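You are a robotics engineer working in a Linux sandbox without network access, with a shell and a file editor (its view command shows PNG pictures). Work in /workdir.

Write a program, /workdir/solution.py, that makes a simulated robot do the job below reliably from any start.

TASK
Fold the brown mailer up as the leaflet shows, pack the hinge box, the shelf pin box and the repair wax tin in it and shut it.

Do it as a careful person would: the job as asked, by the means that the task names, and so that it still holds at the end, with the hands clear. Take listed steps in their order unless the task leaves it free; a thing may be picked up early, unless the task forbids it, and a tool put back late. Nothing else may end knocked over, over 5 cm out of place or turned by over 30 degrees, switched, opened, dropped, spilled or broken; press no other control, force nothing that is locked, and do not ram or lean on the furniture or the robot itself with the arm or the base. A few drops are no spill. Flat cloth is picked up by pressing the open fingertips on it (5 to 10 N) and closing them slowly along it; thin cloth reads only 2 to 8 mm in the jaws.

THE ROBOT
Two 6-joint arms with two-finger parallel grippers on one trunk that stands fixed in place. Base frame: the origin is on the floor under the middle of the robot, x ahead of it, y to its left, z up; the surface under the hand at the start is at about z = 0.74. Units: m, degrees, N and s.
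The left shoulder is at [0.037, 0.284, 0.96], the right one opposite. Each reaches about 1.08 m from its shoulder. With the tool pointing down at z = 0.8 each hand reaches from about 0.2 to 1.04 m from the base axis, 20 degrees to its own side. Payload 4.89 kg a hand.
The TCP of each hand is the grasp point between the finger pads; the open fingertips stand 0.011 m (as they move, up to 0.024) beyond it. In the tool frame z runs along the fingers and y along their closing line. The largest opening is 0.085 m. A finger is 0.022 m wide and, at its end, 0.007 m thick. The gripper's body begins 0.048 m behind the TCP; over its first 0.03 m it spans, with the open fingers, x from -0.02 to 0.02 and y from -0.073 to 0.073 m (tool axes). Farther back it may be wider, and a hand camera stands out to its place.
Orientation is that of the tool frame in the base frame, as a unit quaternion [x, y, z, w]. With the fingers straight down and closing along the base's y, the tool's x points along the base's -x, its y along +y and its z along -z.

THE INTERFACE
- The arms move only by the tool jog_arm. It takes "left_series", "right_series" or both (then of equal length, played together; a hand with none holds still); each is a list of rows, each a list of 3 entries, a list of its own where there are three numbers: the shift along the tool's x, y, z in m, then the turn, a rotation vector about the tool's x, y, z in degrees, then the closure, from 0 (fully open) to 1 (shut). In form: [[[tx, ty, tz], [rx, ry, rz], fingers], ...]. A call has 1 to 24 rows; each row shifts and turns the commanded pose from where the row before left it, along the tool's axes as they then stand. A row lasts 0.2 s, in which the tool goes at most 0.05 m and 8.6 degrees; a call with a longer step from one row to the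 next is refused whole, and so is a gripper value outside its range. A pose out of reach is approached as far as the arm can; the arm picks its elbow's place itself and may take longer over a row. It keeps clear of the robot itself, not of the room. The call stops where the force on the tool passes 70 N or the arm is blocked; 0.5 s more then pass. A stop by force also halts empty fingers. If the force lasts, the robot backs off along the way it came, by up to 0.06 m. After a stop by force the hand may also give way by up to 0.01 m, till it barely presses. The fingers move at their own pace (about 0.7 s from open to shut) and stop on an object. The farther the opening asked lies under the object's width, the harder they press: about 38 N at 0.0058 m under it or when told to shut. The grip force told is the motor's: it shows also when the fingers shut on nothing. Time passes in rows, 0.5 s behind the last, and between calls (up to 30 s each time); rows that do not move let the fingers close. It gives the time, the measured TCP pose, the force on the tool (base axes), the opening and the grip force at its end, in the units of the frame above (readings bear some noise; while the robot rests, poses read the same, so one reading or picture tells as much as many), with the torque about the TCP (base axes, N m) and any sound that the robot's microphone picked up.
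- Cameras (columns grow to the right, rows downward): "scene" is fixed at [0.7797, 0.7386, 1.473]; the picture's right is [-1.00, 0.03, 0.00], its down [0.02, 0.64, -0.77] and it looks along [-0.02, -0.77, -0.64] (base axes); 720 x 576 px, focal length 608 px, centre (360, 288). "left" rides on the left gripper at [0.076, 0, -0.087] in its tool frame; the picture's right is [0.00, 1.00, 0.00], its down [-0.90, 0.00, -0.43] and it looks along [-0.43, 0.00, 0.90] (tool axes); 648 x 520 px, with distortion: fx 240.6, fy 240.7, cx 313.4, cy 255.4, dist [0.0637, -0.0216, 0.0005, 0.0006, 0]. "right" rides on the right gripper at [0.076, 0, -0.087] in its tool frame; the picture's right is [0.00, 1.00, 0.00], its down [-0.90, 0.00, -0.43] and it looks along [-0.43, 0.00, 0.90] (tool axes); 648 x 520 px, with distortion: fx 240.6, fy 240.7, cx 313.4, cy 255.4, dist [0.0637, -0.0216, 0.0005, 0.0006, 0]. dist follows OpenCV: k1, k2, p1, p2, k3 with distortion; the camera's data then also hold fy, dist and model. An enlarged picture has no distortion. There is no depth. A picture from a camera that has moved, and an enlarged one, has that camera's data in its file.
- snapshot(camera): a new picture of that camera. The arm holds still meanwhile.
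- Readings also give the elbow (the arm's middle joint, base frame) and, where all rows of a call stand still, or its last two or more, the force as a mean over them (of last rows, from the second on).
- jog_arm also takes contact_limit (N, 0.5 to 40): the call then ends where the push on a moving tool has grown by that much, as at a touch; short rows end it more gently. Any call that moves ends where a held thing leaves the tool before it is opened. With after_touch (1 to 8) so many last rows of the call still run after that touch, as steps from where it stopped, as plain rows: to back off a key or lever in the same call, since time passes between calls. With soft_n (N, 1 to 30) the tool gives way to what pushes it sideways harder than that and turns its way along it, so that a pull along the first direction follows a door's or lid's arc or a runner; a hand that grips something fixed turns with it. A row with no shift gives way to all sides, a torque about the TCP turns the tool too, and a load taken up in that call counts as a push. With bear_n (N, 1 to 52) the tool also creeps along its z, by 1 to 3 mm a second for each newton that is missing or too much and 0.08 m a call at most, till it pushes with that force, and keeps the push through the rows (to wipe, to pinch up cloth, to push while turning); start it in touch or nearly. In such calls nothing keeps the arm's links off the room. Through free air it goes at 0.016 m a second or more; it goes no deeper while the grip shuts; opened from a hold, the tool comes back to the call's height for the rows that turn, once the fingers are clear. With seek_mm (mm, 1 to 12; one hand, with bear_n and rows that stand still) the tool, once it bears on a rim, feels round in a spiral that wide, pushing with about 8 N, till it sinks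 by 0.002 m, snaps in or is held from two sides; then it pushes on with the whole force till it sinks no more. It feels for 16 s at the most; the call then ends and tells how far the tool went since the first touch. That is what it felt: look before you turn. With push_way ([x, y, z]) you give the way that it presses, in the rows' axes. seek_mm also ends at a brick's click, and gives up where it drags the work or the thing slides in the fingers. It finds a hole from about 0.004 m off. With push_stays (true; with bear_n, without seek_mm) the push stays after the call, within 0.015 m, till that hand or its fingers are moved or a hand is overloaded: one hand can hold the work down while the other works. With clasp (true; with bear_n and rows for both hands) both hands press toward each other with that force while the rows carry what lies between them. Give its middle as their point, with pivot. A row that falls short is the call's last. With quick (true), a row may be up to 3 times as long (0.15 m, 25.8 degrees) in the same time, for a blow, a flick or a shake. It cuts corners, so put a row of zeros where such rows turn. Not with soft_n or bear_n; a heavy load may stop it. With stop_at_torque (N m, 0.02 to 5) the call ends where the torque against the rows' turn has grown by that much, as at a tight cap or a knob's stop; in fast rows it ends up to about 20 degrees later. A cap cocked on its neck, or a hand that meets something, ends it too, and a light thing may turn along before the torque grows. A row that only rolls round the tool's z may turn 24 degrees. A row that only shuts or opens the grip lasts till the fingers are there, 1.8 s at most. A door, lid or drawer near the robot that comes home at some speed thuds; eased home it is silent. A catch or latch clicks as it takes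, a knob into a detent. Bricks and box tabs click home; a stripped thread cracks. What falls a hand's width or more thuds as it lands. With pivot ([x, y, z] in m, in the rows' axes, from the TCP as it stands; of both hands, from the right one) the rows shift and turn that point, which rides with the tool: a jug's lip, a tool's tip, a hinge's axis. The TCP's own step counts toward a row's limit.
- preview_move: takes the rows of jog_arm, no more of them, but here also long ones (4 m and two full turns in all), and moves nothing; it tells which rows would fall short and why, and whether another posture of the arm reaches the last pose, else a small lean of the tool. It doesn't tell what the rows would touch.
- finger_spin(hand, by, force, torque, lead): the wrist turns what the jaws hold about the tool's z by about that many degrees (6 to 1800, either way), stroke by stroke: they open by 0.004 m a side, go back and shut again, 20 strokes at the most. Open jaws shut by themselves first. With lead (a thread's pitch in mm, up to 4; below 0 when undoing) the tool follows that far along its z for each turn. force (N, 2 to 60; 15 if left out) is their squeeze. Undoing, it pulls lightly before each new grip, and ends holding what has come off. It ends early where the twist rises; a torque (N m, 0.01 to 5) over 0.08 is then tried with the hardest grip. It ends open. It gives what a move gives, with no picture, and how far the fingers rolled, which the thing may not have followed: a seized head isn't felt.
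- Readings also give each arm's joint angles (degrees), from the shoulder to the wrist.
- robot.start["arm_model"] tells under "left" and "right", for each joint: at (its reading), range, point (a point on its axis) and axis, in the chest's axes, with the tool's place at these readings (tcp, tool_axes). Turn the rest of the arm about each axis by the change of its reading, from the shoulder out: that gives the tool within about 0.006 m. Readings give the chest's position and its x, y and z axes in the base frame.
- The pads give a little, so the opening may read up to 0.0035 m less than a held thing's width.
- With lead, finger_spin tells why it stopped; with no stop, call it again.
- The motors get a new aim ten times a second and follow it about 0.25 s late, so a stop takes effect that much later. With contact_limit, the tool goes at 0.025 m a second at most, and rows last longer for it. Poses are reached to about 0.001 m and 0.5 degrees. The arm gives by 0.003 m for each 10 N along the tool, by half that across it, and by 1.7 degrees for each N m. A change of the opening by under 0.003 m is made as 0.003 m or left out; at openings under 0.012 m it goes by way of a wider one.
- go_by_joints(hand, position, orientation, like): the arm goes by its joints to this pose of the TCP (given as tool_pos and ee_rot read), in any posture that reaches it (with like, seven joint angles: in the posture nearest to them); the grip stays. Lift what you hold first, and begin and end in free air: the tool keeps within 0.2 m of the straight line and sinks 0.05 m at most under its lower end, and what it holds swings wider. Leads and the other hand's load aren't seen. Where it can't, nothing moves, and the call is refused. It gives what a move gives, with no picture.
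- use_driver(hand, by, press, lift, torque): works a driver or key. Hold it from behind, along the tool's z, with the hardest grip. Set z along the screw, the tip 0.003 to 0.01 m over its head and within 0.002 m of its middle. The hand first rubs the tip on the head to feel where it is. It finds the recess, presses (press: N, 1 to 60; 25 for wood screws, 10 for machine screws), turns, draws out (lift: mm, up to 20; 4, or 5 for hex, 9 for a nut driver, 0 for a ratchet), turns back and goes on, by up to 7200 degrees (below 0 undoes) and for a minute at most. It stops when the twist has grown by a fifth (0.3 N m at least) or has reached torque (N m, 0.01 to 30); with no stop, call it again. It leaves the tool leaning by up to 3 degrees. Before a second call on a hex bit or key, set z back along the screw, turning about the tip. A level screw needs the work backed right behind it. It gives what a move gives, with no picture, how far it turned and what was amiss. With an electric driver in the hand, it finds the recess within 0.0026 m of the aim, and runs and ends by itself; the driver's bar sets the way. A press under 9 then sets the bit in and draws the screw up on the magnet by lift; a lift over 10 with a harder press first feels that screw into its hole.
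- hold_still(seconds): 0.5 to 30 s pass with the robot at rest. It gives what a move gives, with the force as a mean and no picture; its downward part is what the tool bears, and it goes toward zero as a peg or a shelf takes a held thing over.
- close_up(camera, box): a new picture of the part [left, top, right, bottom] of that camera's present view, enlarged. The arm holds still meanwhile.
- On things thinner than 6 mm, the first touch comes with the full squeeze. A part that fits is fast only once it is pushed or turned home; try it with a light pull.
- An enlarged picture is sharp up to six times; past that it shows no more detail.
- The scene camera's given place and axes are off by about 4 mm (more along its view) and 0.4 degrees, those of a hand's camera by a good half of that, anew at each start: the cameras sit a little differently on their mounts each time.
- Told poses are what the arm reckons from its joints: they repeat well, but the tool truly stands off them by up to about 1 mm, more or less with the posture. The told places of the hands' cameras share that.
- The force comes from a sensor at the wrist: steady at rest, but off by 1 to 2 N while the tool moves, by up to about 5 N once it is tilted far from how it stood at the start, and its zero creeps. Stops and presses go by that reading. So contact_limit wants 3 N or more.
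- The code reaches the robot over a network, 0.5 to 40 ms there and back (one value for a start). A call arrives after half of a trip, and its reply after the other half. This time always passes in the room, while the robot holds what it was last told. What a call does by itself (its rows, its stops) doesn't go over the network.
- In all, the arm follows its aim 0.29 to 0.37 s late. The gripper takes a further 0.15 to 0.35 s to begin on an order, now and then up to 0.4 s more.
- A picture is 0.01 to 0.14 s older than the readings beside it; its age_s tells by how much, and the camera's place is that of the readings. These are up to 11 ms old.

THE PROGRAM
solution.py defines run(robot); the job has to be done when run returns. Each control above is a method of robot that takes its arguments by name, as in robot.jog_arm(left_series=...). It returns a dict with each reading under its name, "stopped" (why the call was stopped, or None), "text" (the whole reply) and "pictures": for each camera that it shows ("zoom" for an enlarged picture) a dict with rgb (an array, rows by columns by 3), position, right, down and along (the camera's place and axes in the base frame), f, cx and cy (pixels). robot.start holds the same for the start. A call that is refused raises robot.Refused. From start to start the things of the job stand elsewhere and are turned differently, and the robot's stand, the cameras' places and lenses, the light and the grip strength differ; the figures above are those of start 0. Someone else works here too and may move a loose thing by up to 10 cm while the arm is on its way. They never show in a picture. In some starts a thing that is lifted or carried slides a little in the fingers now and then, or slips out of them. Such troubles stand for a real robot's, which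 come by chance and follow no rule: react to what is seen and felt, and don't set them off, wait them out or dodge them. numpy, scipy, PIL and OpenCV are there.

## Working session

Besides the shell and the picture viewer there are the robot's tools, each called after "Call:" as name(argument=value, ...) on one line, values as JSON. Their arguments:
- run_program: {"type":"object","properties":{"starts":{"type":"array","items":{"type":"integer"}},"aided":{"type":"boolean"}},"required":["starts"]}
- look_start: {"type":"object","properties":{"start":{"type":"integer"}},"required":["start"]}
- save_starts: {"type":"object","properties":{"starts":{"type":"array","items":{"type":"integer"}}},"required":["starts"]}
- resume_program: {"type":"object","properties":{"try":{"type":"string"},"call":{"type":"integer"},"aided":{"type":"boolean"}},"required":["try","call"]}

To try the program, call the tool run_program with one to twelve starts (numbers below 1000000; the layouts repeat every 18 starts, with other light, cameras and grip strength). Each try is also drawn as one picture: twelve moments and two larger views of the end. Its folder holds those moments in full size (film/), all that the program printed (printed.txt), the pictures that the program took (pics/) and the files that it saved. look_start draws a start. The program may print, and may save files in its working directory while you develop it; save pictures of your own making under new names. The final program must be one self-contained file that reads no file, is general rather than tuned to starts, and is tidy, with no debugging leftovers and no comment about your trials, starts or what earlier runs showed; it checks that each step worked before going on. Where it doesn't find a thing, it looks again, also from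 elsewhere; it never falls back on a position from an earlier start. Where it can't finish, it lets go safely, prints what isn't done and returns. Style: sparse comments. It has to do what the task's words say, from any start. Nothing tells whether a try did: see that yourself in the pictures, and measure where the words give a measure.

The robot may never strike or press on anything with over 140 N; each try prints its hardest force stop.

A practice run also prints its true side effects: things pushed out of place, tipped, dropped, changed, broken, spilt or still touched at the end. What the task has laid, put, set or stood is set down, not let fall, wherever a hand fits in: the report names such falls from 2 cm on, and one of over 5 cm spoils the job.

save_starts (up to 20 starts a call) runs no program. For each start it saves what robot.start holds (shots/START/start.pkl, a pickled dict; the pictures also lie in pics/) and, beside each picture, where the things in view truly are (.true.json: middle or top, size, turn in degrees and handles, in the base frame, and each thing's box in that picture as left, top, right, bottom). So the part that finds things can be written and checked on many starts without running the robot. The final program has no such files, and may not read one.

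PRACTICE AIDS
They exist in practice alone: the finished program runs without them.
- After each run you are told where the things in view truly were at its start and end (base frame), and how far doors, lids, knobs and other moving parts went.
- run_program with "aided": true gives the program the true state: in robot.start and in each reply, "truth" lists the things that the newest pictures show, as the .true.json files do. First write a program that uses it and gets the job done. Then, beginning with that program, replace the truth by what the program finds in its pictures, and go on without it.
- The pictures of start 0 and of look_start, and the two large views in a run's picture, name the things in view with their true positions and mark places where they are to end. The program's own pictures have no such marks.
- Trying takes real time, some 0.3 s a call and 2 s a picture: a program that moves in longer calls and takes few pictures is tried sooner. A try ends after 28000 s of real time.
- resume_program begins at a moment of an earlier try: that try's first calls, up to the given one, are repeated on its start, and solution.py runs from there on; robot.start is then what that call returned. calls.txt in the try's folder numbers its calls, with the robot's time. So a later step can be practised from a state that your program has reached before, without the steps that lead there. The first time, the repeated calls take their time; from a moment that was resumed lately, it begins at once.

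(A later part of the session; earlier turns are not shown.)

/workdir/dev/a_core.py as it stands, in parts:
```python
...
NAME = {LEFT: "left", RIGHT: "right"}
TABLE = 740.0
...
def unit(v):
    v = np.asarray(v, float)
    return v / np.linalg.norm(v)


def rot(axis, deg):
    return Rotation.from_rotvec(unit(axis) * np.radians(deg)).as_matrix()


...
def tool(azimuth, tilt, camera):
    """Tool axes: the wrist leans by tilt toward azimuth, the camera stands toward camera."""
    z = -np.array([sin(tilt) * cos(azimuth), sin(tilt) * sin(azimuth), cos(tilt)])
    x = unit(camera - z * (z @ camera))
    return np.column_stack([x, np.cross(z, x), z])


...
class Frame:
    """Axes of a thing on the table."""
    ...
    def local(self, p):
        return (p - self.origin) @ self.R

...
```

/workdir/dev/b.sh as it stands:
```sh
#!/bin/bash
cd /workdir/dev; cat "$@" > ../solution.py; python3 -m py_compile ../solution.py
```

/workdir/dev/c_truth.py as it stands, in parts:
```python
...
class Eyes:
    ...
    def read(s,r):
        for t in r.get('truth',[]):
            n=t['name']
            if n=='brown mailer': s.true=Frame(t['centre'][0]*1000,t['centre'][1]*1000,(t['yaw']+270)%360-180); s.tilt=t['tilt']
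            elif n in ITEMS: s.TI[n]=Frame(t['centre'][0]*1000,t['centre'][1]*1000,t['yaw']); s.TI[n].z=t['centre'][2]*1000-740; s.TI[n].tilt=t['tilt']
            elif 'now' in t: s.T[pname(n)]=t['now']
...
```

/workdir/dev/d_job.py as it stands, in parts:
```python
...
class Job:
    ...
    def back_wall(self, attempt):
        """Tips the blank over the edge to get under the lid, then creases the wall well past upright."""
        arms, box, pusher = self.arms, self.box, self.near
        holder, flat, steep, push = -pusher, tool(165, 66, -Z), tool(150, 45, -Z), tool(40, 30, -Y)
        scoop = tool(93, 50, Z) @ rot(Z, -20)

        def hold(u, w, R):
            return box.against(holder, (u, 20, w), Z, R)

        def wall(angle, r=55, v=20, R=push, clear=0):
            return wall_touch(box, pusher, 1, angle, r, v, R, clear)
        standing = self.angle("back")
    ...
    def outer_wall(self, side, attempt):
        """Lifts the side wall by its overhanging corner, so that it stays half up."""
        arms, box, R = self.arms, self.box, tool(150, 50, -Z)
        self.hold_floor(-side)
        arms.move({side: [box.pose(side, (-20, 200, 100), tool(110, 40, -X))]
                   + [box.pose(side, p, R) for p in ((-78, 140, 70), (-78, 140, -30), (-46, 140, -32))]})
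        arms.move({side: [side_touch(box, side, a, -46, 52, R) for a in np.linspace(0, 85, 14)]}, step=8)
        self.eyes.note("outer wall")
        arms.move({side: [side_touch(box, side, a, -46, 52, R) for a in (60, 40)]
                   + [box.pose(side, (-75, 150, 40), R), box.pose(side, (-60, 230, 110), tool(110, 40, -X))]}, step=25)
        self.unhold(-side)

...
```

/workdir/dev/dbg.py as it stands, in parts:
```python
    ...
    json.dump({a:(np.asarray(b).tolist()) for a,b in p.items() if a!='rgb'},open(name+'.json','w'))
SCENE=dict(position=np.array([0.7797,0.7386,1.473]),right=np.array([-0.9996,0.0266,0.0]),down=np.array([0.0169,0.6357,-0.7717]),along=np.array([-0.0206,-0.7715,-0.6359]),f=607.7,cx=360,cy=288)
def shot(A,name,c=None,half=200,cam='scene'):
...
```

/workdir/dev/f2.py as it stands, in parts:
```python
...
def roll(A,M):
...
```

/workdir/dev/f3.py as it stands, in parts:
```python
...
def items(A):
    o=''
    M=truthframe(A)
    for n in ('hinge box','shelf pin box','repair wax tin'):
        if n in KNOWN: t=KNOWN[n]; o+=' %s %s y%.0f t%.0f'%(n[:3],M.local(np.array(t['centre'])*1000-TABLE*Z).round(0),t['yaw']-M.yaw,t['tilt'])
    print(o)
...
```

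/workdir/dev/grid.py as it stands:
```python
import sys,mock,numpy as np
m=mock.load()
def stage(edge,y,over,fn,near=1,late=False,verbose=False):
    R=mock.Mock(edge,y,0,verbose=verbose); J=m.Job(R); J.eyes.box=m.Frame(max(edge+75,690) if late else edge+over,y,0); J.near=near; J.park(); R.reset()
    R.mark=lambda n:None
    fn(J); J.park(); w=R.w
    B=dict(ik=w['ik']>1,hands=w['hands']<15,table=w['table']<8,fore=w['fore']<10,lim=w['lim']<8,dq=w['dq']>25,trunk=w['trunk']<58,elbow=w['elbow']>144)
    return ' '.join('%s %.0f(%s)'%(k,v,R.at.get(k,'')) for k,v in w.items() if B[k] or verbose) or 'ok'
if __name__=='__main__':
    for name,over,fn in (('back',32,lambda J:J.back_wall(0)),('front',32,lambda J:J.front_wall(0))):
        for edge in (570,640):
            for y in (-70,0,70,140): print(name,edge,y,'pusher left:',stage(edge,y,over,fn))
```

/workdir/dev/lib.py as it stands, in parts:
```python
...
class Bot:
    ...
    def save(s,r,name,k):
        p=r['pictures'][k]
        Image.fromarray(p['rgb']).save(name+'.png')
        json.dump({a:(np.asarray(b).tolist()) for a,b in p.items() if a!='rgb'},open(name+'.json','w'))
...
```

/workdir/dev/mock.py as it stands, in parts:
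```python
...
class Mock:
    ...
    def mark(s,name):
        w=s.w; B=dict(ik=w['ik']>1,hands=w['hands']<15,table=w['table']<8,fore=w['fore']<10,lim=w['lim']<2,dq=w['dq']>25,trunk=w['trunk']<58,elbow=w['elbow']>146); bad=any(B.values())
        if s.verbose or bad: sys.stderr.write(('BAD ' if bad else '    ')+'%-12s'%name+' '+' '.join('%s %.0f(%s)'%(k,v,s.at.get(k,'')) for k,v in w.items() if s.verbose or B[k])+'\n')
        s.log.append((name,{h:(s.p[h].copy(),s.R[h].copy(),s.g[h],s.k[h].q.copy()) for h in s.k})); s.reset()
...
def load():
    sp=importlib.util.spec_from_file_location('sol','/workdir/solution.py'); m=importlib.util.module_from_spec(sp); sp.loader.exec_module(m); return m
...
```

Call:
run_program(starts=[0], aided=true)

```text
start 0: the program ran to its end; ended at 0 s after 40 calls; force stops 0; side effects: none; picture: runs/031_start0/film.png
truly, at the start (base frame, m): brown mailer middle [0.694, -0.069, 0.741], turned -90.0 degrees; hinge box middle [0.736, -0.416, 0.749], turned -179.0 degrees; brown mailer inside top [0.698, -0.069, 0.743], turned -90.0 degrees; shelf pin box middle [0.815, -0.347, 0.748], turned -83.0 degrees; repair wax tin middle [0.722, 0.277, 0.748], turned -57.0 degrees; brown mailer left inner wall middle [0.695, 0.131, 0.741], turned to 0.0 degrees (shut 90.0, open 0.0); brown mailer left wall top middle [0.695, 0.095, 0.741], turned to 0.0 degrees (shut 90.0, open 0.0); brown mailer left outer wall middle [0.695, 0.058, 0.741], turned to -0.0 degrees (shut 90.0, open 0.0); brown mailer left front ear middle [0.608, 0.045, 0.741], turned to -0.0 degrees (shut 90.0, open 0.0); brown mailer left back ear middle [0.781, 0.045, 0.741], turned to 0.0 degrees (shut 90.0, open 0.0); brown mailer front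 wall middle [0.607, -0.069, 0.741], turned to -0.0 degrees (shut 90.0, open 0.0); brown mailer right inner wall middle [0.694, -0.269, 0.741], turned to 0.0 degrees (shut 90.0, open 0.0); brown mailer left lid wing middle [0.868, 0.038, 0.741], turned to 0.0 degrees (shut 90.0, open 0.0); brown mailer right wall top middle [0.694, -0.233, 0.741], turned to 0.0 degrees (shut 90.0, open 0.0); brown mailer back wall middle [0.782, -0.069, 0.741], turned to -0.0 degrees (shut 90.0, open 0.0); brown mailer right outer wall middle [0.694, -0.196, 0.741], turned to -0.0 degrees (shut 90.0, open 0.0)
truly, at the end (base frame, m): brown mailer middle [0.694, -0.069, 0.741], turned -90.0 degrees; hinge box middle [0.736, -0.416, 0.749], turned -179.0 degrees; brown mailer inside top [0.698, -0.069, 0.743], turned -90.0 degrees; shelf pin box middle [0.815, -0.347, 0.748], turned -83.0 degrees; repair wax tin middle [0.722, 0.277, 0.748], turned -57.0 degrees; brown mailer left inner wall middle [0.695, 0.131, 0.741], turned to 0.0 degrees (shut 90.0, open 0.0); brown mailer left wall top middle [0.695, 0.095, 0.741], turned to 0.0 degrees (shut 90.0, open 0.0); brown mailer left outer wall middle [0.695, 0.058, 0.741], turned to -0.0 degrees (shut 90.0, open 0.0); brown mailer left front ear middle [0.608, 0.045, 0.741], turned to -0.0 degrees (shut 90.0, open 0.0); brown mailer left back ear middle [0.781, 0.045, 0.741], turned to 0.0 degrees (shut 90.0, open 0.0); brown mailer front wall middle [0.607, -0.069, 0.741], turned to -0.0 degrees (shut 90.0, open 0.0); brown mailer right inner wall middle [0.694, -0.269, 0.741], turned to 0.0 degrees (shut 90.0, open 0.0); brown mailer left lid wing middle [0.868, 0.038, 0.741], turned to 0.0 degrees (shut 90.0, open 0.0); brown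 mailer right wall top middle [0.694, -0.233, 0.741], turned to 0.0 degrees (shut 90.0, open 0.0); brown mailer back wall middle [0.782, -0.069, 0.741], turned to -0.0 degrees (shut 90.0, open 0.0); brown mailer right outer wall middle [0.694, -0.196, 0.741], turned to -0.0 degrees (shut 90.0, open 0.0)
truly, parts that move: brown mailer left inner wall turns from 90 (shut) to 0 (open) degrees: 0 at the start, 0 to 0 on the way, 0 at the end; brown mailer left wall top turns from 90 (shut) to 0 (open) degrees: 0 at the start, 0 to 0 on the way, 0 at the end; brown mailer left outer wall turns from 90 (shut) to 0 (open) degrees: -0 at the start, -0 to -0 on the way, -0 at the end; brown mailer left front ear turns from 90 (shut) to 0 (open) degrees: -0 at the start, -0 to -0 on the way, -0 at the end; brown mailer left back ear turns from 90 (shut) to 0 (open) degrees: 0 at the start, 0 to 0 on the way, 0 at the end; brown mailer front wall turns from 90 (shut) to 0 (open) degrees: -0 at the start, -0 to -0 on the way, -0 at the end; brown mailer right inner wall turns from 90 (shut) to 0 (open) degrees: 0 at the start, 0 to 0 on the way, 0 at the end; brown mailer left lid wing turns from 90 (shut) to 0 (open) degrees: 0 at the start, 0 to 0 on the way, 0 at the end
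outer 150 50 ['ok', 'ok', 'ok', 'ok', 'r3/0.046']
outer 135 50 ['ok', 'ok', 'ok', 'ok', 'ok']
outer 125 55 ['ok', 'ok', 'ok', 'ok', 'ok']
outer 125 48 ['ok', 'ok', 'ok', 'ok', 'ok']
outer 150 42 ['ok', 'ok', 'ok', 'ok', 'ok']
right 140 50 ['ok', 'ok', 'ok', 'ok', 'ok']
right 120 50 ['ok', 'ok', 'ok', 'ok', 'ok']
front 150 45 ['ok', 'ok', 'ok', 'ok', 'r2/0.016']
```

```bash
cd /workdir/dev; python3 - <<'E'
s=open('d_job.py').read()
s=s.replace("arms, box, R = self.arms, self.box, tool(150, 50, -Z)","arms, box, R = self.arms, self.box, tool(146, 47, -Z)")
s=s.replace("""        arms, box, pusher = self.arms, self.box, self.near
        holder, hold, push""","""        arms, box, pusher = self.arms, self.box, -self.near
        holder, hold, push""")
open('d_job.py','w').write(s)
s=open('mock.py').read().replace("w['elbow']>146","w['elbow']>159").replace("w['hands']<15","w['hands']<12"); open('mock.py','w').write(s)
s=open('grid.py').read().replace("w['elbow']>144","w['elbow']>159"); open('grid.py','w').write(s)
E
./b.sh a_core.py c_truth.py d_job.py; python3 mock.py 575,-30,0 635,130,4 635,110,16 578,120,15 635,0,2 2>&1 | cut -c1-200
```

```text
--- edge 575 y -30
calls 152 rows 1387
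--- edge 635 y 130
BAD lid over     ik 186(11l) lim 0(11lj2)
calls 153 rows 1410
--- edge 635 y 110
BAD look begin   ik 909(4r) table -42(4rfore) lim 0(4rj1) dq 65(4r)
BAD look bring the blank to the ik 1028(10r) table -42(5rfore) lim 0(5rj1) dq 83(5r)
BAD lid over     ik 966(11r) lim 0(11rj3)
BAD back creased lim 0(17rj3)
BAD look raise the back wall ik 762(26r) lim 0(23rj3) elbow 164(26r)
BAD front held   ik 712(27r) lim 0(27rj2) trunk 47(27r) elbow 164(27r)
BAD front creased ik 475(29r) lim 0(29rj3)
BAD look raise the front wall ik 762(36r) lim 0(34rj3) elbow 164(36r)
BAD ear          ik 802(37r) lim 0(37rj2) elbow 164(37r)
BAD ear          lim 0(42rj3)
BAD look fold the left ears in ik 798(47r) lim 0(46rj3) elbow 164(48r)
BAD ear          ik 713(51r) lim 0(49rj2) elbow 164(49r)
BAD ear          ik 701(55r) lim 0(54rj3)
BAD look fold the right ears in ik 762(60r) lim 0(58rj3) elbow 164(60r)
BAD look stand the walls uprigh ik 945(65r) lim 0(61rj2) elbow 164(61r)
BAD look bring the blank to the ik 762(75r) lim 0(71rj3) elbow 164(75r)
BAD outer wall   ik 801(76r) lim 0(76rj2) elbow 164(76r)
BAD look raise the left wall ik 797(81r) lim 0(80rj3) elbow 164(82r)
BAD outer wall   ik 680(85r) lim 0(83rj2) elbow 164(83r)
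BAD look raise the right wall ik 758(89r) lim 0(87rj3) elbow 164(89r)
BAD rolled       ik 760(93r) lim 0(90rj2) elbow 164(90r)
BAD pinched      ik 804(94r) lim 0(94rj3)
BAD look lock the side walls ik 848(98r) lim 0(97rj3) elbow 164(99r)
BAD gripped      ik 806(100r) lim 0(100rj2) elbow 164(100r)
BAD lowered      ik 797(103r) lim 0(103rj3) elbow 164(103r)
BAD look pack the hinge box ik 804(106r) lim 0(105rj3) elbow 164(107r)
BAD gripped      lim 0(108rj2) elbow 164(108r)
BAD lowered      lim 0(111rj2) elbow 164(111r)
BAD look pack the repair wax ti ik 777(115r) lim 0(113rj2) elbow 164(113r)
BAD gripped      ik 870(116r) lim 0(116rj3) elbow 162(116r)
BAD lowered      ik 870(119r) lim 0(119rj3) elbow 161(119r)
BAD look pack the shelf pin box ik 820(122r) lim 0(121rj3) elbow 164(123r)
BAD tuck         ik 796(124r) lim 0(124rj3) elbow 161(124r)
BAD look fold the tuck flap ik 796(130r) lim 0(128rj3) elbow 164(130r)
BAD wings half   ik 779(131r) lim 0(131rj3)
BAD wings        ik 716(136r) lim 0(136rj3)
BAD look fold the wings in ik 792(140r) lim 0(140rj3) elbow 164(141r)
BAD vee          ik 784(142r) lim 0(142rj3) elbow 164(142r)
BAD entered      lim 0(149rj3)
BAD look shut the lid ik 801(153r) lim 0(150rj3) elbow 164(153r)
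calls 153 rows 1423
--- edge 578 y 120
calls 153 rows 1393
--- edge 635 y 0
calls 152 rows 1403
The mailer is folded, packed and shut.
The mailer is folded, packed and shut.
The mailer is folded, packed and shut.
The mailer is folded, packed and shut.
The mailer is folded, packed and shut.
```

Call:
run_program(starts=[4], aided=true)

```text
start 4: the program ran to its end; ended at 277 s after 121 calls; force stops 0; side effects: none; picture: runs/032_start4/film.png
truly, at the start (base frame, m): brown mailer middle [0.761, 0.145, 0.741], turned -124.0 degrees; hinge box middle [0.75, -0.184, 0.749], turned 131.0 degrees; brown mailer inside top [0.765, 0.143, 0.743], turned -124.0 degrees; shelf pin box middle [0.864, -0.168, 0.748], turned -58.0 degrees; repair wax tin middle [0.785, 0.487, 0.748], turned -115.0 degrees; brown mailer front wall middle [0.689, 0.194, 0.741], turned to 0.0 degrees (shut 90.0, open 0.0); brown mailer left front ear middle [0.753, 0.287, 0.741], turned to -0.0 degrees (shut 90.0, open 0.0); brown mailer right front ear middle [0.626, 0.098, 0.741], turned to -0.0 degrees (shut 90.0, open 0.0); brown mailer right inner wall middle [0.65, -0.021, 0.741], turned to 0.0 degrees (shut 90.0, open 0.0); brown mailer right wall top middle [0.67, 0.009, 0.741], turned to 0.0 degrees (shut 90.0, open 0.0); brown mailer left outer wall middle [0.832, 0.25, 0.741], turned to -0.0 degrees (shut 90.0, open 0.0); brown mailer right outer wall middle [0.691, 0.039, 0.741], turned to -0.0 degrees (shut 90.0, open 0.0); brown mailer left wall top middle [0.853, 0.281, 0.741], turned to 0.0 degrees (shut 90.0, open 0.0); brown mailer left inner wall middle [0.873, 0.311, 0.741], turned to 0.0 degrees (shut 90.0, open 0.0); brown mailer right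 back ear middle [0.769, 0.002, 0.741], turned to 0.0 degrees (shut 90.0, open 0.0); brown mailer back wall middle [0.834, 0.096, 0.741], turned to -0.0 degrees (shut 90.0, open 0.0)
truly, at the end (base frame, m): brown mailer middle [0.682, 0.129, 0.741], turned -87.0 degrees; hinge box middle [0.75, -0.184, 0.749], turned 131.0 degrees; brown mailer inside top [0.686, 0.129, 0.743], turned -87.0 degrees; shelf pin box middle [0.864, -0.168, 0.748], turned -58.0 degrees; repair wax tin middle [0.785, 0.487, 0.748], turned -115.0 degrees; brown mailer left lid wing middle [0.728, 0.238, 0.861], turned to 0.7 degrees (shut 90.0, open 0.0); brown mailer right lid wing middle [0.738, 0.025, 0.861], turned to 0.3 degrees (shut 90.0, open 0.0); brown mailer right inner wall middle [0.691, -0.071, 0.742], turned to -0.1 degrees (shut 90.0, open 0.0); brown mailer left inner wall middle [0.673, 0.329, 0.742], turned to 0.0 degrees (shut 90.0, open 0.0); brown mailer right wall top middle [0.69, -0.035, 0.742], turned to -0.0 degrees (shut 90.0, open 0.0); brown mailer left wall top middle [0.675, 0.293, 0.742], turned to 0.0 degrees (shut 90.0, open 0.0); brown mailer right front ear middle [0.653, 0.037, 0.776], turned to 88.2 degrees (shut 90.0, open 0.0); brown mailer left front ear middle [0.645, 0.218, 0.776], turned to 88.3 degrees (shut 90.0, open 0.0); brown mailer right outer wall middle [0.688, 0.002, 0.742], turned to 0.1 degrees (shut 90.0, open 0.0); brown mailer left outer wall middle [0.676, 0.256, 0.742], turned to 0.1 degrees (shut 90.0, open 0.0); brown mailer right back ear middle [0.716, 0.039, 0.773], turned to 85.6 degrees (shut 90.0, open 0.0)
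truly, parts that move: brown mailer front wall turns from 90 (shut) to 0 (open) degrees: 0 at the start, -1.5 to 142 on the way, 84.9 at the end; brown mailer left front ear turns from 90 (shut) to 0 (open) degrees: -0 at the start, -14.6 to 153.1 on the way, 88.3 at the end; brown mailer right front ear turns from 90 (shut) to 0 (open) degrees: -0 at the start, -14.6 to 154.6 on the way, 88.2 at the end; brown mailer right inner wall turns from 90 (shut) to 0 (open) degrees: 0 at the start, -0.2 to 0 on the way, -0.1 at the end; brown mailer right wall top turns from 90 (shut) to 0 (open) degrees: 0 at the start, -0.2 to 0.1 on the way, -0 at the end; brown mailer left outer wall turns from 90 (shut) to 0 (open) degrees: -0 at the start, -0 to 0.5 on the way, 0.1 at the end; brown mailer right outer wall turns from 90 (shut) to 0 (open) degrees: -0 at the start, -0 to 0.3 on the way, 0.1 at the end; brown mailer left wall top turns from 90 (shut) to 0 (open) degrees: 0 at the start, 0 to 0.1 on the way, 0 at the end
[3] t15 begin: M(761,145,-34.0) d(0,0,0)
[4] t29 bring the blank to the table's edge: M(684,140,-8.0) d(-61,-47,26)
[5] t39 bring the blank to the table's edge: M(669,132,-1.0) d(-14,-10,7)
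   lid over: M(669,131,-2.0) d(0,-1,-1) B=118 lid=9 T=2 rF[-4 -1 31]
   back creased: M(668,132,-2.0) d(-1,-0,-1) B=153 Lbe=-50 lid=-15 Rbe=-50 lF[ 8  2 11] rF[-5 -1 29]
[6] t94 raise the back wall: M(668,132,-2.0) d(-1,-0,-1) Lbe=-27 Rbe=-27
   front held: M(672,132,-1.0) d(4,0,1) B=91 lid=-0 lF[-7  2 30]
   front creased: M(678,130,2.0) d(10,-2,4) F=142 Lfe=-15 Rfe=-15 lF[-2  0 29] rF[-6  2 12]
[7] t131 raise the front wall: M(677,130,2.0) d(9,-2,4) Lfe=-0 Rfe=-0
   ear: M(678,130,1.0) d(1,-0,-1) F=76 Lfe=153 rF[-5 -4 24]
   ear: M(678,131,1.0) d(1,1,-1) B=82 Lbe=151 Lfe=88 lF[0 3 0] rF[-5 -3 24]
[8] t165 fold the left ears in: M(678,131,1.0) d(1,1,-1) Lbe=86
   ear: M(679,131,2.0) d(1,-0,1) Rfe=155 lF[-5  3 24] rF[2 3 1]
   ear: M(679,130,2.0) d(1,-1,1) Rbe=150 Rfe=88 lF[-5  3 24]
[9] t198 fold the right ears in: M(679,130,2.0) d(1,-1,1)
[10] t223 stand the walls upright: M(679,130,2.0) d(0,0,0) Rbe=86
[11] t250 stand the walls upright: M(680,130,2.0) d(1,-0,0)
[12] t277 stand the walls upright: M(682,129,3.0) d(2,-1,1)
Not done: could not stand the walls upright.
```

```bash
cd /workdir; cat > dev/pr.sh <<'E'
#!/bin/bash
d=${1:-$(ls -dt /workdir/runs/*/ | head -1)}; cut -c1-200 $d/printed.txt
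E
dev/pr.sh
```

```text
[3] t15 begin: M(761,145,-34.0) d(0,0,0)
[4] t29 bring the blank to the table's edge: M(684,140,-8.0) d(-61,-47,26)
[5] t39 bring the blank to the table's edge: M(669,132,-1.0) d(-14,-10,7)
   lid over: M(669,131,-2.0) d(0,-1,-1) B=118 lid=9 T=2 rF[-4 -1 31]
   back creased: M(668,132,-2.0) d(-1,-0,-1) B=153 Lbe=-50 lid=-15 Rbe=-50 lF[ 8  2 11] rF[-5 -1 29]
[6] t94 raise the back wall: M(668,132,-2.0) d(-1,-0,-1) Lbe=-27 Rbe=-27
   front held: M(672,132,-1.0) d(4,0,1) B=91 lid=-0 lF[-7  2 30]
   front creased: M(678,130,2.0) d(10,-2,4) F=142 Lfe=-15 Rfe=-15 lF[-2  0 29] rF[-6  2 12]
[7] t131 raise the front wall: M(677,130,2.0) d(9,-2,4) Lfe=-0 Rfe=-0
   ear: M(678,130,1.0) d(1,-0,-1) F=76 Lfe=153 rF[-5 -4 24]
   ear: M(678,131,1.0) d(1,1,-1) B=82 Lbe=151 Lfe=88 lF[0 3 0] rF[-5 -3 24]
[8] t165 fold the left ears in: M(678,131,1.0) d(1,1,-1) Lbe=86
   ear: M(679,131,2.0) d(1,-0,1) Rfe=155 lF[-5  3 24] rF[2 3 1]
   ear: M(679,130,2.0) d(1,-1,1) Rbe=150 Rfe=88 lF[-5  3 24]
[9] t198 fold the right ears in: M(679,130,2.0) d(1,-1,1)
[10] t223 stand the walls upright: M(679,130,2.0) d(0,0,0) Rbe=86
[11] t250 stand the walls upright: M(680,130,2.0) d(1,-0,0)
[12] t277 stand the walls upright: M(682,129,3.0) d(2,-1,1)
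Not done: could not stand the walls upright.
```

```bash
cd /workdir/dev; cat > lk.py <<'E'
import sys,glob,pickle,numpy as np
from PIL import Image,ImageDraw
def looks(run): return [pickle.load(open(f,'rb')) for f in sorted(glob.glob(glob.glob(f'/workdir/runs/{run}*')[0]+'/look*.pkl'))]
def sheet(ims,cols=3,sc=1.0,out='/tmp/m.png'):
    w,h=int(ims[0][1].shape[1]*sc),int(ims[0][1].shape[0]*sc); cols=min(cols,len(ims)); W=Image.new('RGB',(w*cols,h*((len(ims)+cols-1)//cols)))
    for i,(n,a) in enumerate(ims):
        m=Image.fromarray(a).resize((w,h),Image.LANCZOS); ImageDraw.Draw(m).text((4,4),n,fill=(255,255,0)); W.paste(m,((i%cols)*w,(i//cols)*h))
    W.save(out)
if __name__=='__main__':
    L=looks(sys.argv[1]); sheet([(a,L[int(a[:-1])]['pics']['left' if a[-1]=='l' else 'right']['rgb']) for a in sys.argv[2:]])
E
python3 lk.py 032 0l 1l 2r 5l 7r 9l
```

```text
(no output)
```

View /tmp/m.png

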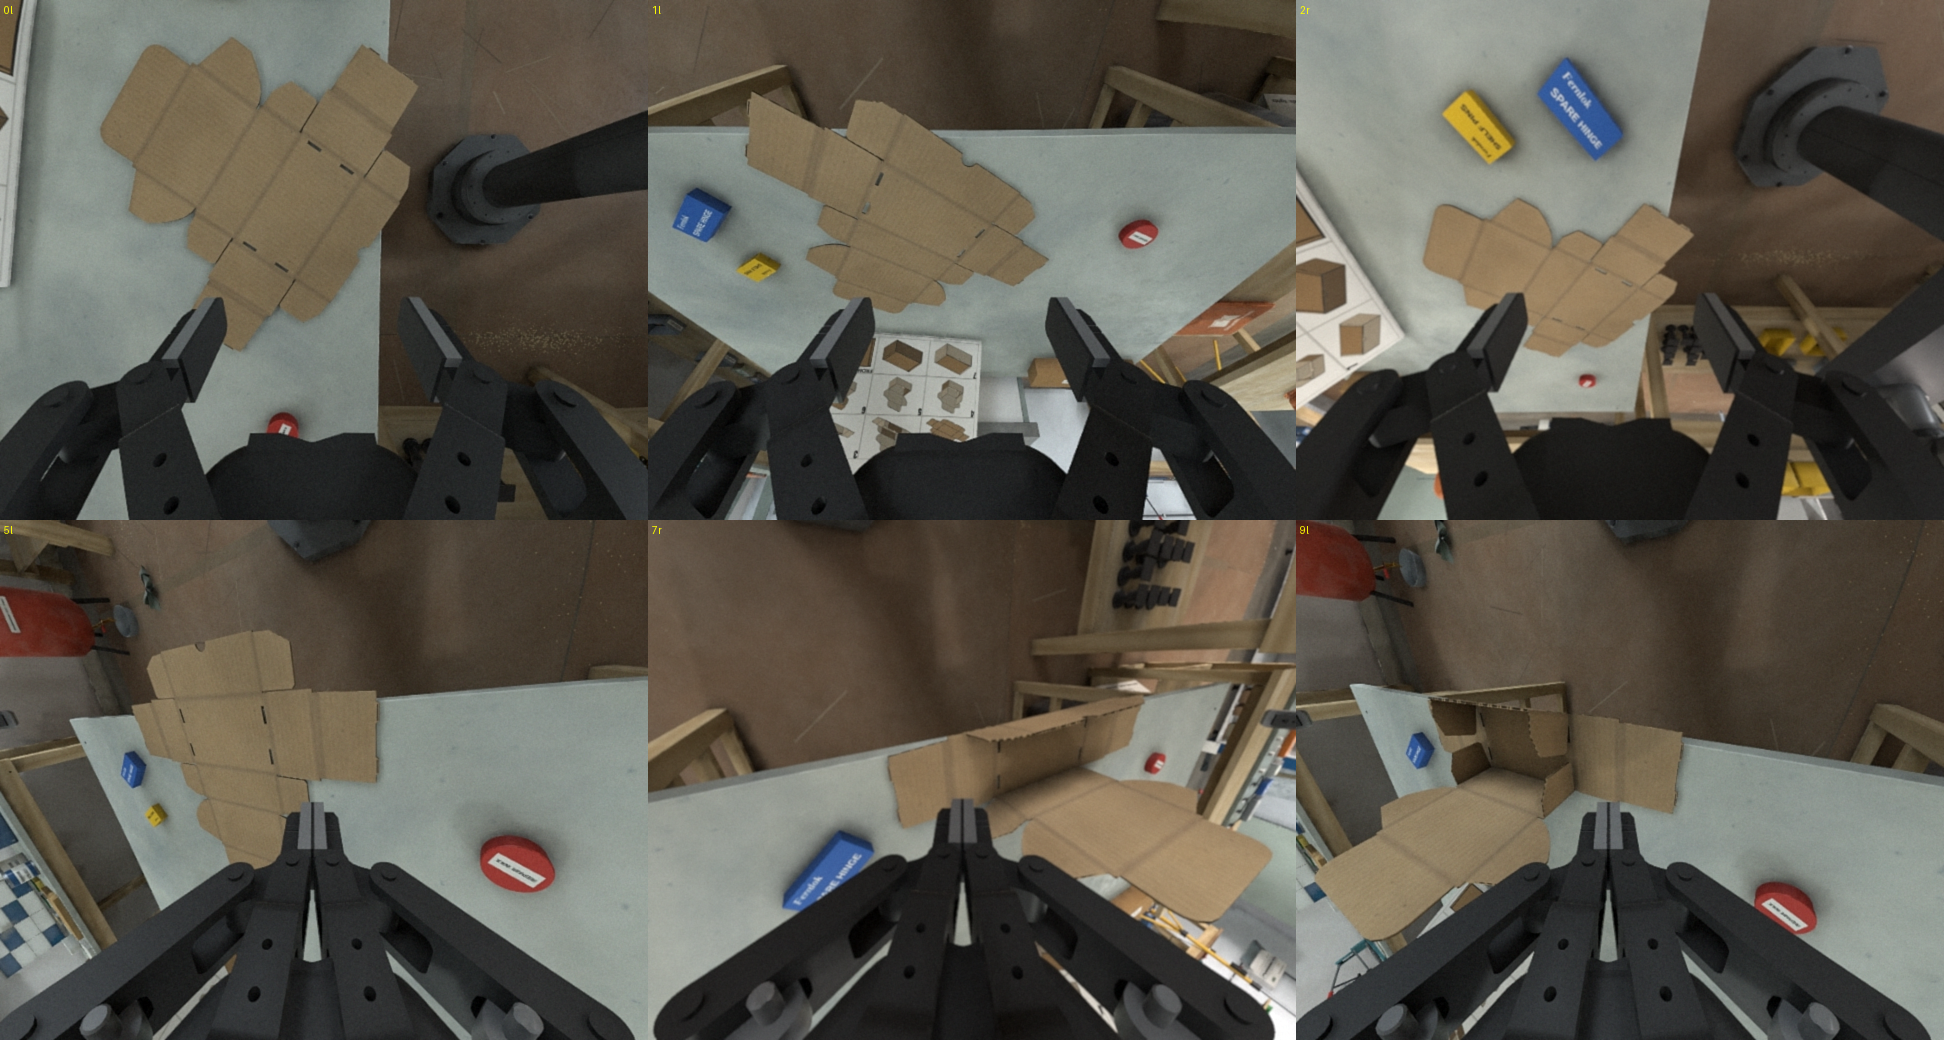

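```bash
cd /workdir/dev; cat > b_model.py <<'E'


HINGES, TIN, PINS = "hinge box", "repair wax tin", "shelf pin box"
ITEMS = {HINGES: (85, 42, 19), TIN: (49, 49, 17), PINS: (60, 38, 17)}
LID_LEAN = -6


def blank_panels():
    """name: (parent, outline on the flat blank). Each outline's last edge is its crease."""
    def across(half):
        return [(u, -v) for u, v in half] + half[::-1]
    ear = [(56, 90), (56, 135), (59, 138), (105, 138), (118, 116), (120, 90)]
    sides = {
        "outer": ("base", [(-55.5, 93), (-55.5, 160), (55.5, 160), (55.5, 93)]),
        "top": ("{} outer", [(-52, 160), (-52, 167), (52, 167), (52, 160)]),
        "inner": ("{} top", [(-52, 167), (-48.5, 231), (48.5, 231), (52, 167)]),
        "front ear": ("front", [(-u, v) for u, v in ear]),
        "back ear": ("back", ear),
        "wing": ("lid", [(122, 82), (131, 104), (146, 122), (165, 138), (197, 138), (218, 82)])}
    panels = {
        "base": (None, across([(-54, 93), (54, 93)])),
        "front": ("base", across([(-54, 90), (-121, 90)])),
        "back": ("base", across([(54, 90), (121, 90)])),
        "lid": ("back", across([(121, 82), (226, 82)])),
        "tuck": ("lid", across([(226, 77), (270, 77), (282, 71), (286, 60)]))}
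    for side, (name, (parent, outline)) in itertools.product(NAME, sides.items()):
        panels[f"{NAME[side]} {name}"] = parent.format(NAME[side]), [(u, side * v) for u, v in outline]
    return panels


class Panel:
    def __init__(self, name, parent, outline):
        self.name, self.parent = name, parent
        self.corners = np.array([(u, v, 1.5) for u, v in outline])
        self.sides = np.roll(self.corners, -1, 0) - self.corners
        self.outward = np.array([unit(np.cross(side, Z)) for side in self.sides])
        self.outward *= np.sign(self.outward[0] @ (self.corners[0] - self.corners.mean(0)))
        self.hinge, self.axis = self.corners[0], np.cross(Z, self.outward[-1])

    def sample(self, panels):
        """Points along the rim, each with its outward direction and the crease it lies on, if any."""
        creases = [p for p in panels if p.parent and self.name in (p.name, p.parent)]
        rim, self.crease = [], []
        for corner, side, outward in zip(self.corners, self.sides, self.outward):
            count = int(np.linalg.norm(side) / 9)
            for k in range(count):
                point = corner + side * (k + 0.5) / count
                rim.append((point, outward))
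                self.crease.append(next((p.name for p in creases if abs((point - p.hinge) @ p.outward[-1]) < 0.1), ""))
        self.points, self.normals = np.transpose(rim, (1, 0, 2))

    def covers(self, points):
        return np.all(points @ self.outward.T < np.sum(self.corners * self.outward, 1) + 1, axis=-1)


PANELS = {name: Panel(name, *rest) for name, rest in blank_panels().items()}
for _panel in PANELS.values():
    _panel.sample(PANELS.values())


def folded(angles):
    """Where each panel stands in the mailer's axes, as rotation and shift from the flat blank."""
    placed = {"base": (np.eye(3), np.zeros(3))}
    for name, panel in PANELS.items():
        if panel.parent:
            (R, t), Q = placed[panel.parent], rot(panel.axis, angles[name])
            placed[name] = R @ Q, R @ (panel.hinge - Q @ panel.hinge) + t
    return placed


def branch(name):
    return [name] + [n for child in PANELS.values() if child.parent == name for n in branch(child.name)]


def visible_rim(angles, camera, names=PANELS):
    """The rim points that a camera at this place sees, as {panel: (points, outward)} on the flat blank."""
    placed, rim = folded(angles), {}
    for name in names:
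        panel, (R, t) = PANELS[name], placed[name]
        sight = (camera - t) @ R - panel.points
        cut = np.array([not crease for crease in panel.crease])
        bent = np.array([bool(crease) and angles[crease] > 45 for crease in panel.crease]) & (sight[:, 2] < 0)
        face = np.sign(sight[:, 2]) * np.where(np.sum(sight * panel.normals, 1) > 0, -1.5, 1.5)
        points = panel.points + np.where(cut[:, None], face[:, None] * Z, panel.normals - Z)
        rim[name] = points[cut | bent], panel.normals[cut | bent]
    points = place_rim(rim, placed)[0]
    seen = np.ones(len(points), bool)
    for name, (R, t) in placed.items():
        ends, eye = (points - t) @ R, (camera - t) @ R
        behind = (ends[:, 2] - 1.5) * np.sign(eye[2] - 1.5) < -2
        part = (1.5 - eye[2]) / np.where(behind, ends[:, 2] - eye[2], 1)
        seen &= ~(behind & PANELS[name].covers(eye + part[:, None] * (ends - eye)))
    parts = np.split(seen, np.cumsum([len(points) for points, _ in rim.values()])[:-1])
    return {name: (points[keep], normals[keep]) for (name, (points, normals)), keep in zip(rim.items(), parts)}


def place_rim(rim, placed):
    """Points, outward directions and tangents in the mailer's axes."""
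    parts = [(points @ placed[name][0].T + placed[name][1], normals @ placed[name][0].T,
              np.cross(Z, normals) @ placed[name][0].T) for name, (points, normals) in rim.items()]
    return [np.concatenate(part) for part in zip(*parts)]
E
cat > c_view.py <<'E'


class View:
    """A picture from a hand's camera. Its mount, shared by that camera's views, corrects the told place."""

    def __init__(self, picture, mount):
        self.picture, self.mount = picture, mount
        self.position = 1000 * np.asarray(picture["position"]) - TABLE * Z
        self.axes = np.array([picture[k] for k in ("right", "down", "along")])
        self.focal = np.array([picture["f"], picture.get("fy", picture["f"])])
        self.centre = np.array([picture["cx"], picture["cy"]]) - 0.5
        self.rgb = cv2.GaussianBlur(picture["rgb"].astype(np.float32), (0, 0), 0.7)
        grid = np.mgrid[640:1000:10, -450:550:10, 0:1].reshape(3, -1).T
        pixels, free = self.project(grid)
        colours = self.at(self.rgb, pixels[free])
        self.rgb /= np.median(colours[colours[:, 2] > 0.9 * np.percentile(colours[:, 2], 80)], axis=0)
        red, _, blue = np.moveaxis(self.rgb, -1, 0)
        self.brown = np.clip(((red - blue) / (red + blue + 0.02) - 0.04) / 0.14, 0, 1)

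    def project(self, points):
        """Pixels, and which of them lie in the picture and clear of the hand's own fingers."""
        axes = Rotation.from_rotvec(np.radians(self.mount[3:])).as_matrix() @ self.axes
        p = (points - self.position) @ axes.T + self.mount[:3]
        depth = np.maximum(p[..., 2], 1)
        x, y = p[..., 0] / depth, p[..., 1] / depth
        k1, k2, p1, p2, _ = self.picture["dist"]
        r2 = np.minimum(x * x + y * y, 3)
        k = 1 + r2 * (k1 + r2 * k2)
        pixels = np.stack([x * k + 2 * p1 * x * y + p2 * (r2 + 2 * x * x),
                           y * k + 2 * p2 * x * y + p1 * (r2 + 2 * y * y)], -1) * self.focal + self.centre
        free = ((r2 < 2.5) & (y < np.maximum(0.06, 0.62 * np.abs(x)))
                & np.all((pixels > 4) & (pixels < np.array(self.rgb.shape[1::-1]) - 5), -1))
        return pixels, free

    @staticmethod
    def at(image, pixels):
        flat = pixels.reshape(-1, 2).astype(np.float32)
        padded = np.pad(flat, ((0, 1000 - len(flat) % 1000), (0, 0))).reshape(-1, 1000, 2)
        values = cv2.remap(image, padded, None, cv2.INTER_LINEAR)
        return values.reshape(-1, *image.shape[2:])[:len(flat)].reshape(*pixels.shape[:-1], *image.shape[2:])

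    def rim_pixels(self, box, points, tangents):
        pixels, free = self.project(box.point(points))
        along = self.project(box.point(points + tangents))[0] - pixels
        along /= np.linalg.norm(along, axis=1, keepdims=True) + 1e-9
        return pixels, along[:, ::-1] * (1, -1), free

    def edges(self, pixels, normals, offsets):
        """How sharply the colour changes across each rim point, at these offsets from it."""
        spots = pixels[:, None] + offsets[:, None] * normals[:, None]
        step, side = 0.8 * normals[:, None], 1.5 * normals[:, None, ::-1] * (1, -1)
        a, b = (sum(self.at(self.rgb, spots + s * step + k * side) for k in (-1, 0, 1)) / 3 for s in (-1, 1))
        return np.linalg.norm(a - b, axis=-1) / (0.4 + (a + b).mean(-1) / 2)


class Mailer:
    """The mailer's place and crease angles, fitted to the edges in the pictures."""

    def __init__(self):
        self.box = Frame(760, 40, 0)
        self.angles = {name: 0.0 for name in PANELS if name != "base"}

    def rim(self, view, names=PANELS):
        return visible_rim(self.angles, self.box.local(view.position), names)

    def search(self, views, reach, turn, step):
        """Tries places around the present one for brown inside the outline and table outside it."""
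        shifts = np.mgrid[-reach:reach + 1:step, -reach:reach + 1:step, 0:1].reshape(3, -1).T[:, None]
        rims = [[part[::2] for part in place_rim(self.rim(view), folded(self.angles))] for view in views]
        best = -np.inf, None
        for yaw in np.arange(-turn, turn + 0.1, step / 3):
            box, score = Frame(self.box.x, self.box.y, self.box.yaw + yaw), 0
            for view, (points, outward, _) in zip(views, rims):
                (inside, a), (outside, b) = (view.project(box.point(points + s * step * outward) + shifts) for s in (-0.7, 0.7))
                score = score + np.sum((view.at(view.brown, inside) - view.at(view.brown, outside)) * (a & b), axis=1)
            if score.max() > best[0]:
                best = score.max(), Frame(*(box.origin + shifts[score.argmax(), 0])[:2], box.yaw)
        self.box = best[1]

    def support(self, views, names=PANELS, slack=1.0):
        """For each rim point in sight, how clearly the picture has an edge there, from 0 to 1."""
        found = []
        for view in views:
            points, _, tangents = place_rim(self.rim(view, names), folded(self.angles))
            pixels, normals, free = view.rim_pixels(self.box, points, tangents)
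            strength = view.edges(pixels[free], normals[free], np.linspace(-slack, slack, 3)).max(1, initial=0)
            found.append(np.clip((strength - 0.03) / 0.09, 0, 1))
        return np.concatenate(found)

    def scan(self, views, name, low, high):
        expected, scores = self.angles[name], {}
        for angle in np.arange(low, high + 1, 2.0):
            self.angles[name] = angle
            scores[angle] = np.sum(self.support(views, branch(name)) - 0.4) - abs(angle - expected) / 60
        self.angles[name] = max(scores, key=scores.get)

    def refine(self, views, names=(), mounts=(), windows=(4, 2.5, 1.5)):
        """Least squares on the nearest edges, for the place, these angles and these camera mounts."""
        def apply(values):
            self.box = Frame(*values[:3])
            self.angles.update(zip(names, values[3:]))
            for mount, part in zip(mounts, values[3 + len(names):].reshape(-1, 6)):
                mount[:] = part

        def misfit(values):
            apply(values)
            placed = folded(self.angles)
            errors = np.concatenate([
                np.sum((view.project(self.box.point(place_rim(rim, placed)[0][keep]))[0] - goal) * normals, 1)
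                for view, rim, keep, goal, normals in matches])
            return np.r_[errors / (1 + errors ** 2) ** 0.4, (values - prior) / spread]
        values = np.r_[self.box.x, self.box.y, self.box.yaw, [self.angles[n] for n in names], np.ravel(mounts)]
        prior = np.r_[values[:3 + len(names)], np.zeros(6 * len(mounts))]
        spread = np.r_[20, 20, 10, [4] * len(names), [1.5, 1.5, 1.5, 0.15, 0.15, 0.15] * len(mounts)]
        for window in windows:
            matches, offsets = [], np.linspace(-window, window, 21)
            for view in views:
                rim = self.rim(view)
                points, _, tangents = place_rim(rim, folded(self.angles))
                pixels, normals, free = view.rim_pixels(self.box, points, tangents)
                strength = view.edges(pixels, normals, offsets)
                peak = strength.argmax(1)
                keep = free & (strength.max(1) > 0.07) & (peak > 0) & (peak < 20)
                matches.append((view, rim, keep, (pixels + offsets[peak, None] * normals)[keep], normals[keep]))
            values = least_squares(misfit, values, x_scale=spread, max_nfev=4).x
            apply(values)
E
cat > vt.py <<'E'
import time,sys
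for f in ('a_core.py','b_model.py','c_view.py'): exec(open('/workdir/dev/'+f).read())
from lk import *
np.set_printoptions(precision=2,suppress=True,linewidth=200)
def overlay(M,view,sc=2,crop=None):
    im=cv2.resize(view.picture['rgb'],None,fx=sc,fy=sc,interpolation=cv2.INTER_CUBIC)
    p,_,t=place_rim(M.rim(view),folded(M.angles)); px,n,free=view.rim_pixels(M.box,p,t); s=view.edges(px,n,np.linspace(-1,1,3)).max(1)
    for q,k in zip(px[free],s[free]): cv2.circle(im,tuple(np.round(((q+.5)*sc-.5)*16).astype(int)),16,(0,255,0) if k>.07 else (255,0,0),-1,cv2.LINE_AA,4)
    c=np.clip(((px[free].min(0)+px[free].max(0))/2*sc-(324,260)).astype(int),0,(648*sc-648,520*sc-520))
    return im[c[1]:c[1]+520,c[0]:c[0]+648]
def fr(b): return np.array([b.x,b.y,b.yaw])
if __name__=='__main__':
    L=looks('032'); mounts={'left':np.zeros(6),'right':np.zeros(6)}
    V=lambda l:[View(l['pics'][c],mounts[c]) for c in mounts]
    M=Mailer(); t=time.time(); vs=V(L[0]); M.search(vs,168,180,24); print(fr(M.box),time.time()-t); M.search(vs,24,10,6); print(fr(M.box),L[0]['box'])
    allv=[v for l in L[:4] for v in V(l)]
    for v in allv: M.refine([v]); print(fr(M.box))
    t=time.time(); M.refine(allv,mounts=list(mounts.values())); print('bundle',fr(M.box),mounts,time.time()-t)
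    for v in allv: M.refine([v]); print(fr(M.box),M.support([v]).mean())
    sheet([(str(i),overlay(M,allv[i])) for i in (0,1,3)])
E
python3 vt.py
```

```text
[760. 136. -36.] 0.5688149929046631
[760. 142. -34.] (761.0, 145.0, -34.0)
[762.55 144.1  -33.77]
[761.33 142.17 -33.79]
[763.82 138.35 -33.51]
[760.94 144.55 -33.94]
[763.43 143.77 -34.03]
[758.18 142.52 -33.87]
[761.35 138.11 -33.36]
[761.81 144.51 -33.79]
bundle [761.66 143.33 -34.12] {'left': array([-0.95,  2.89, -4.36, -0.06,  0.05, -0.38]), 'right': array([-0.3 ,  0.03,  1.18,  0.05,  0.24, -0.12])} 1.199021577835083
[762.03 142.94 -34.  ] 0.92272645
[760.54 142.45 -34.03] 0.9274602
[762.55 142.82 -34.  ] 0.95518565
[761.85 143.79 -34.18] 0.808259
[762.72 143.86 -34.01] 0.9524248
[760.56 143.55 -34.16] 0.9416464
[762.03 143.93 -34.  ] 0.91716385
[761.36 143.2  -34.02] 0.8850788
```

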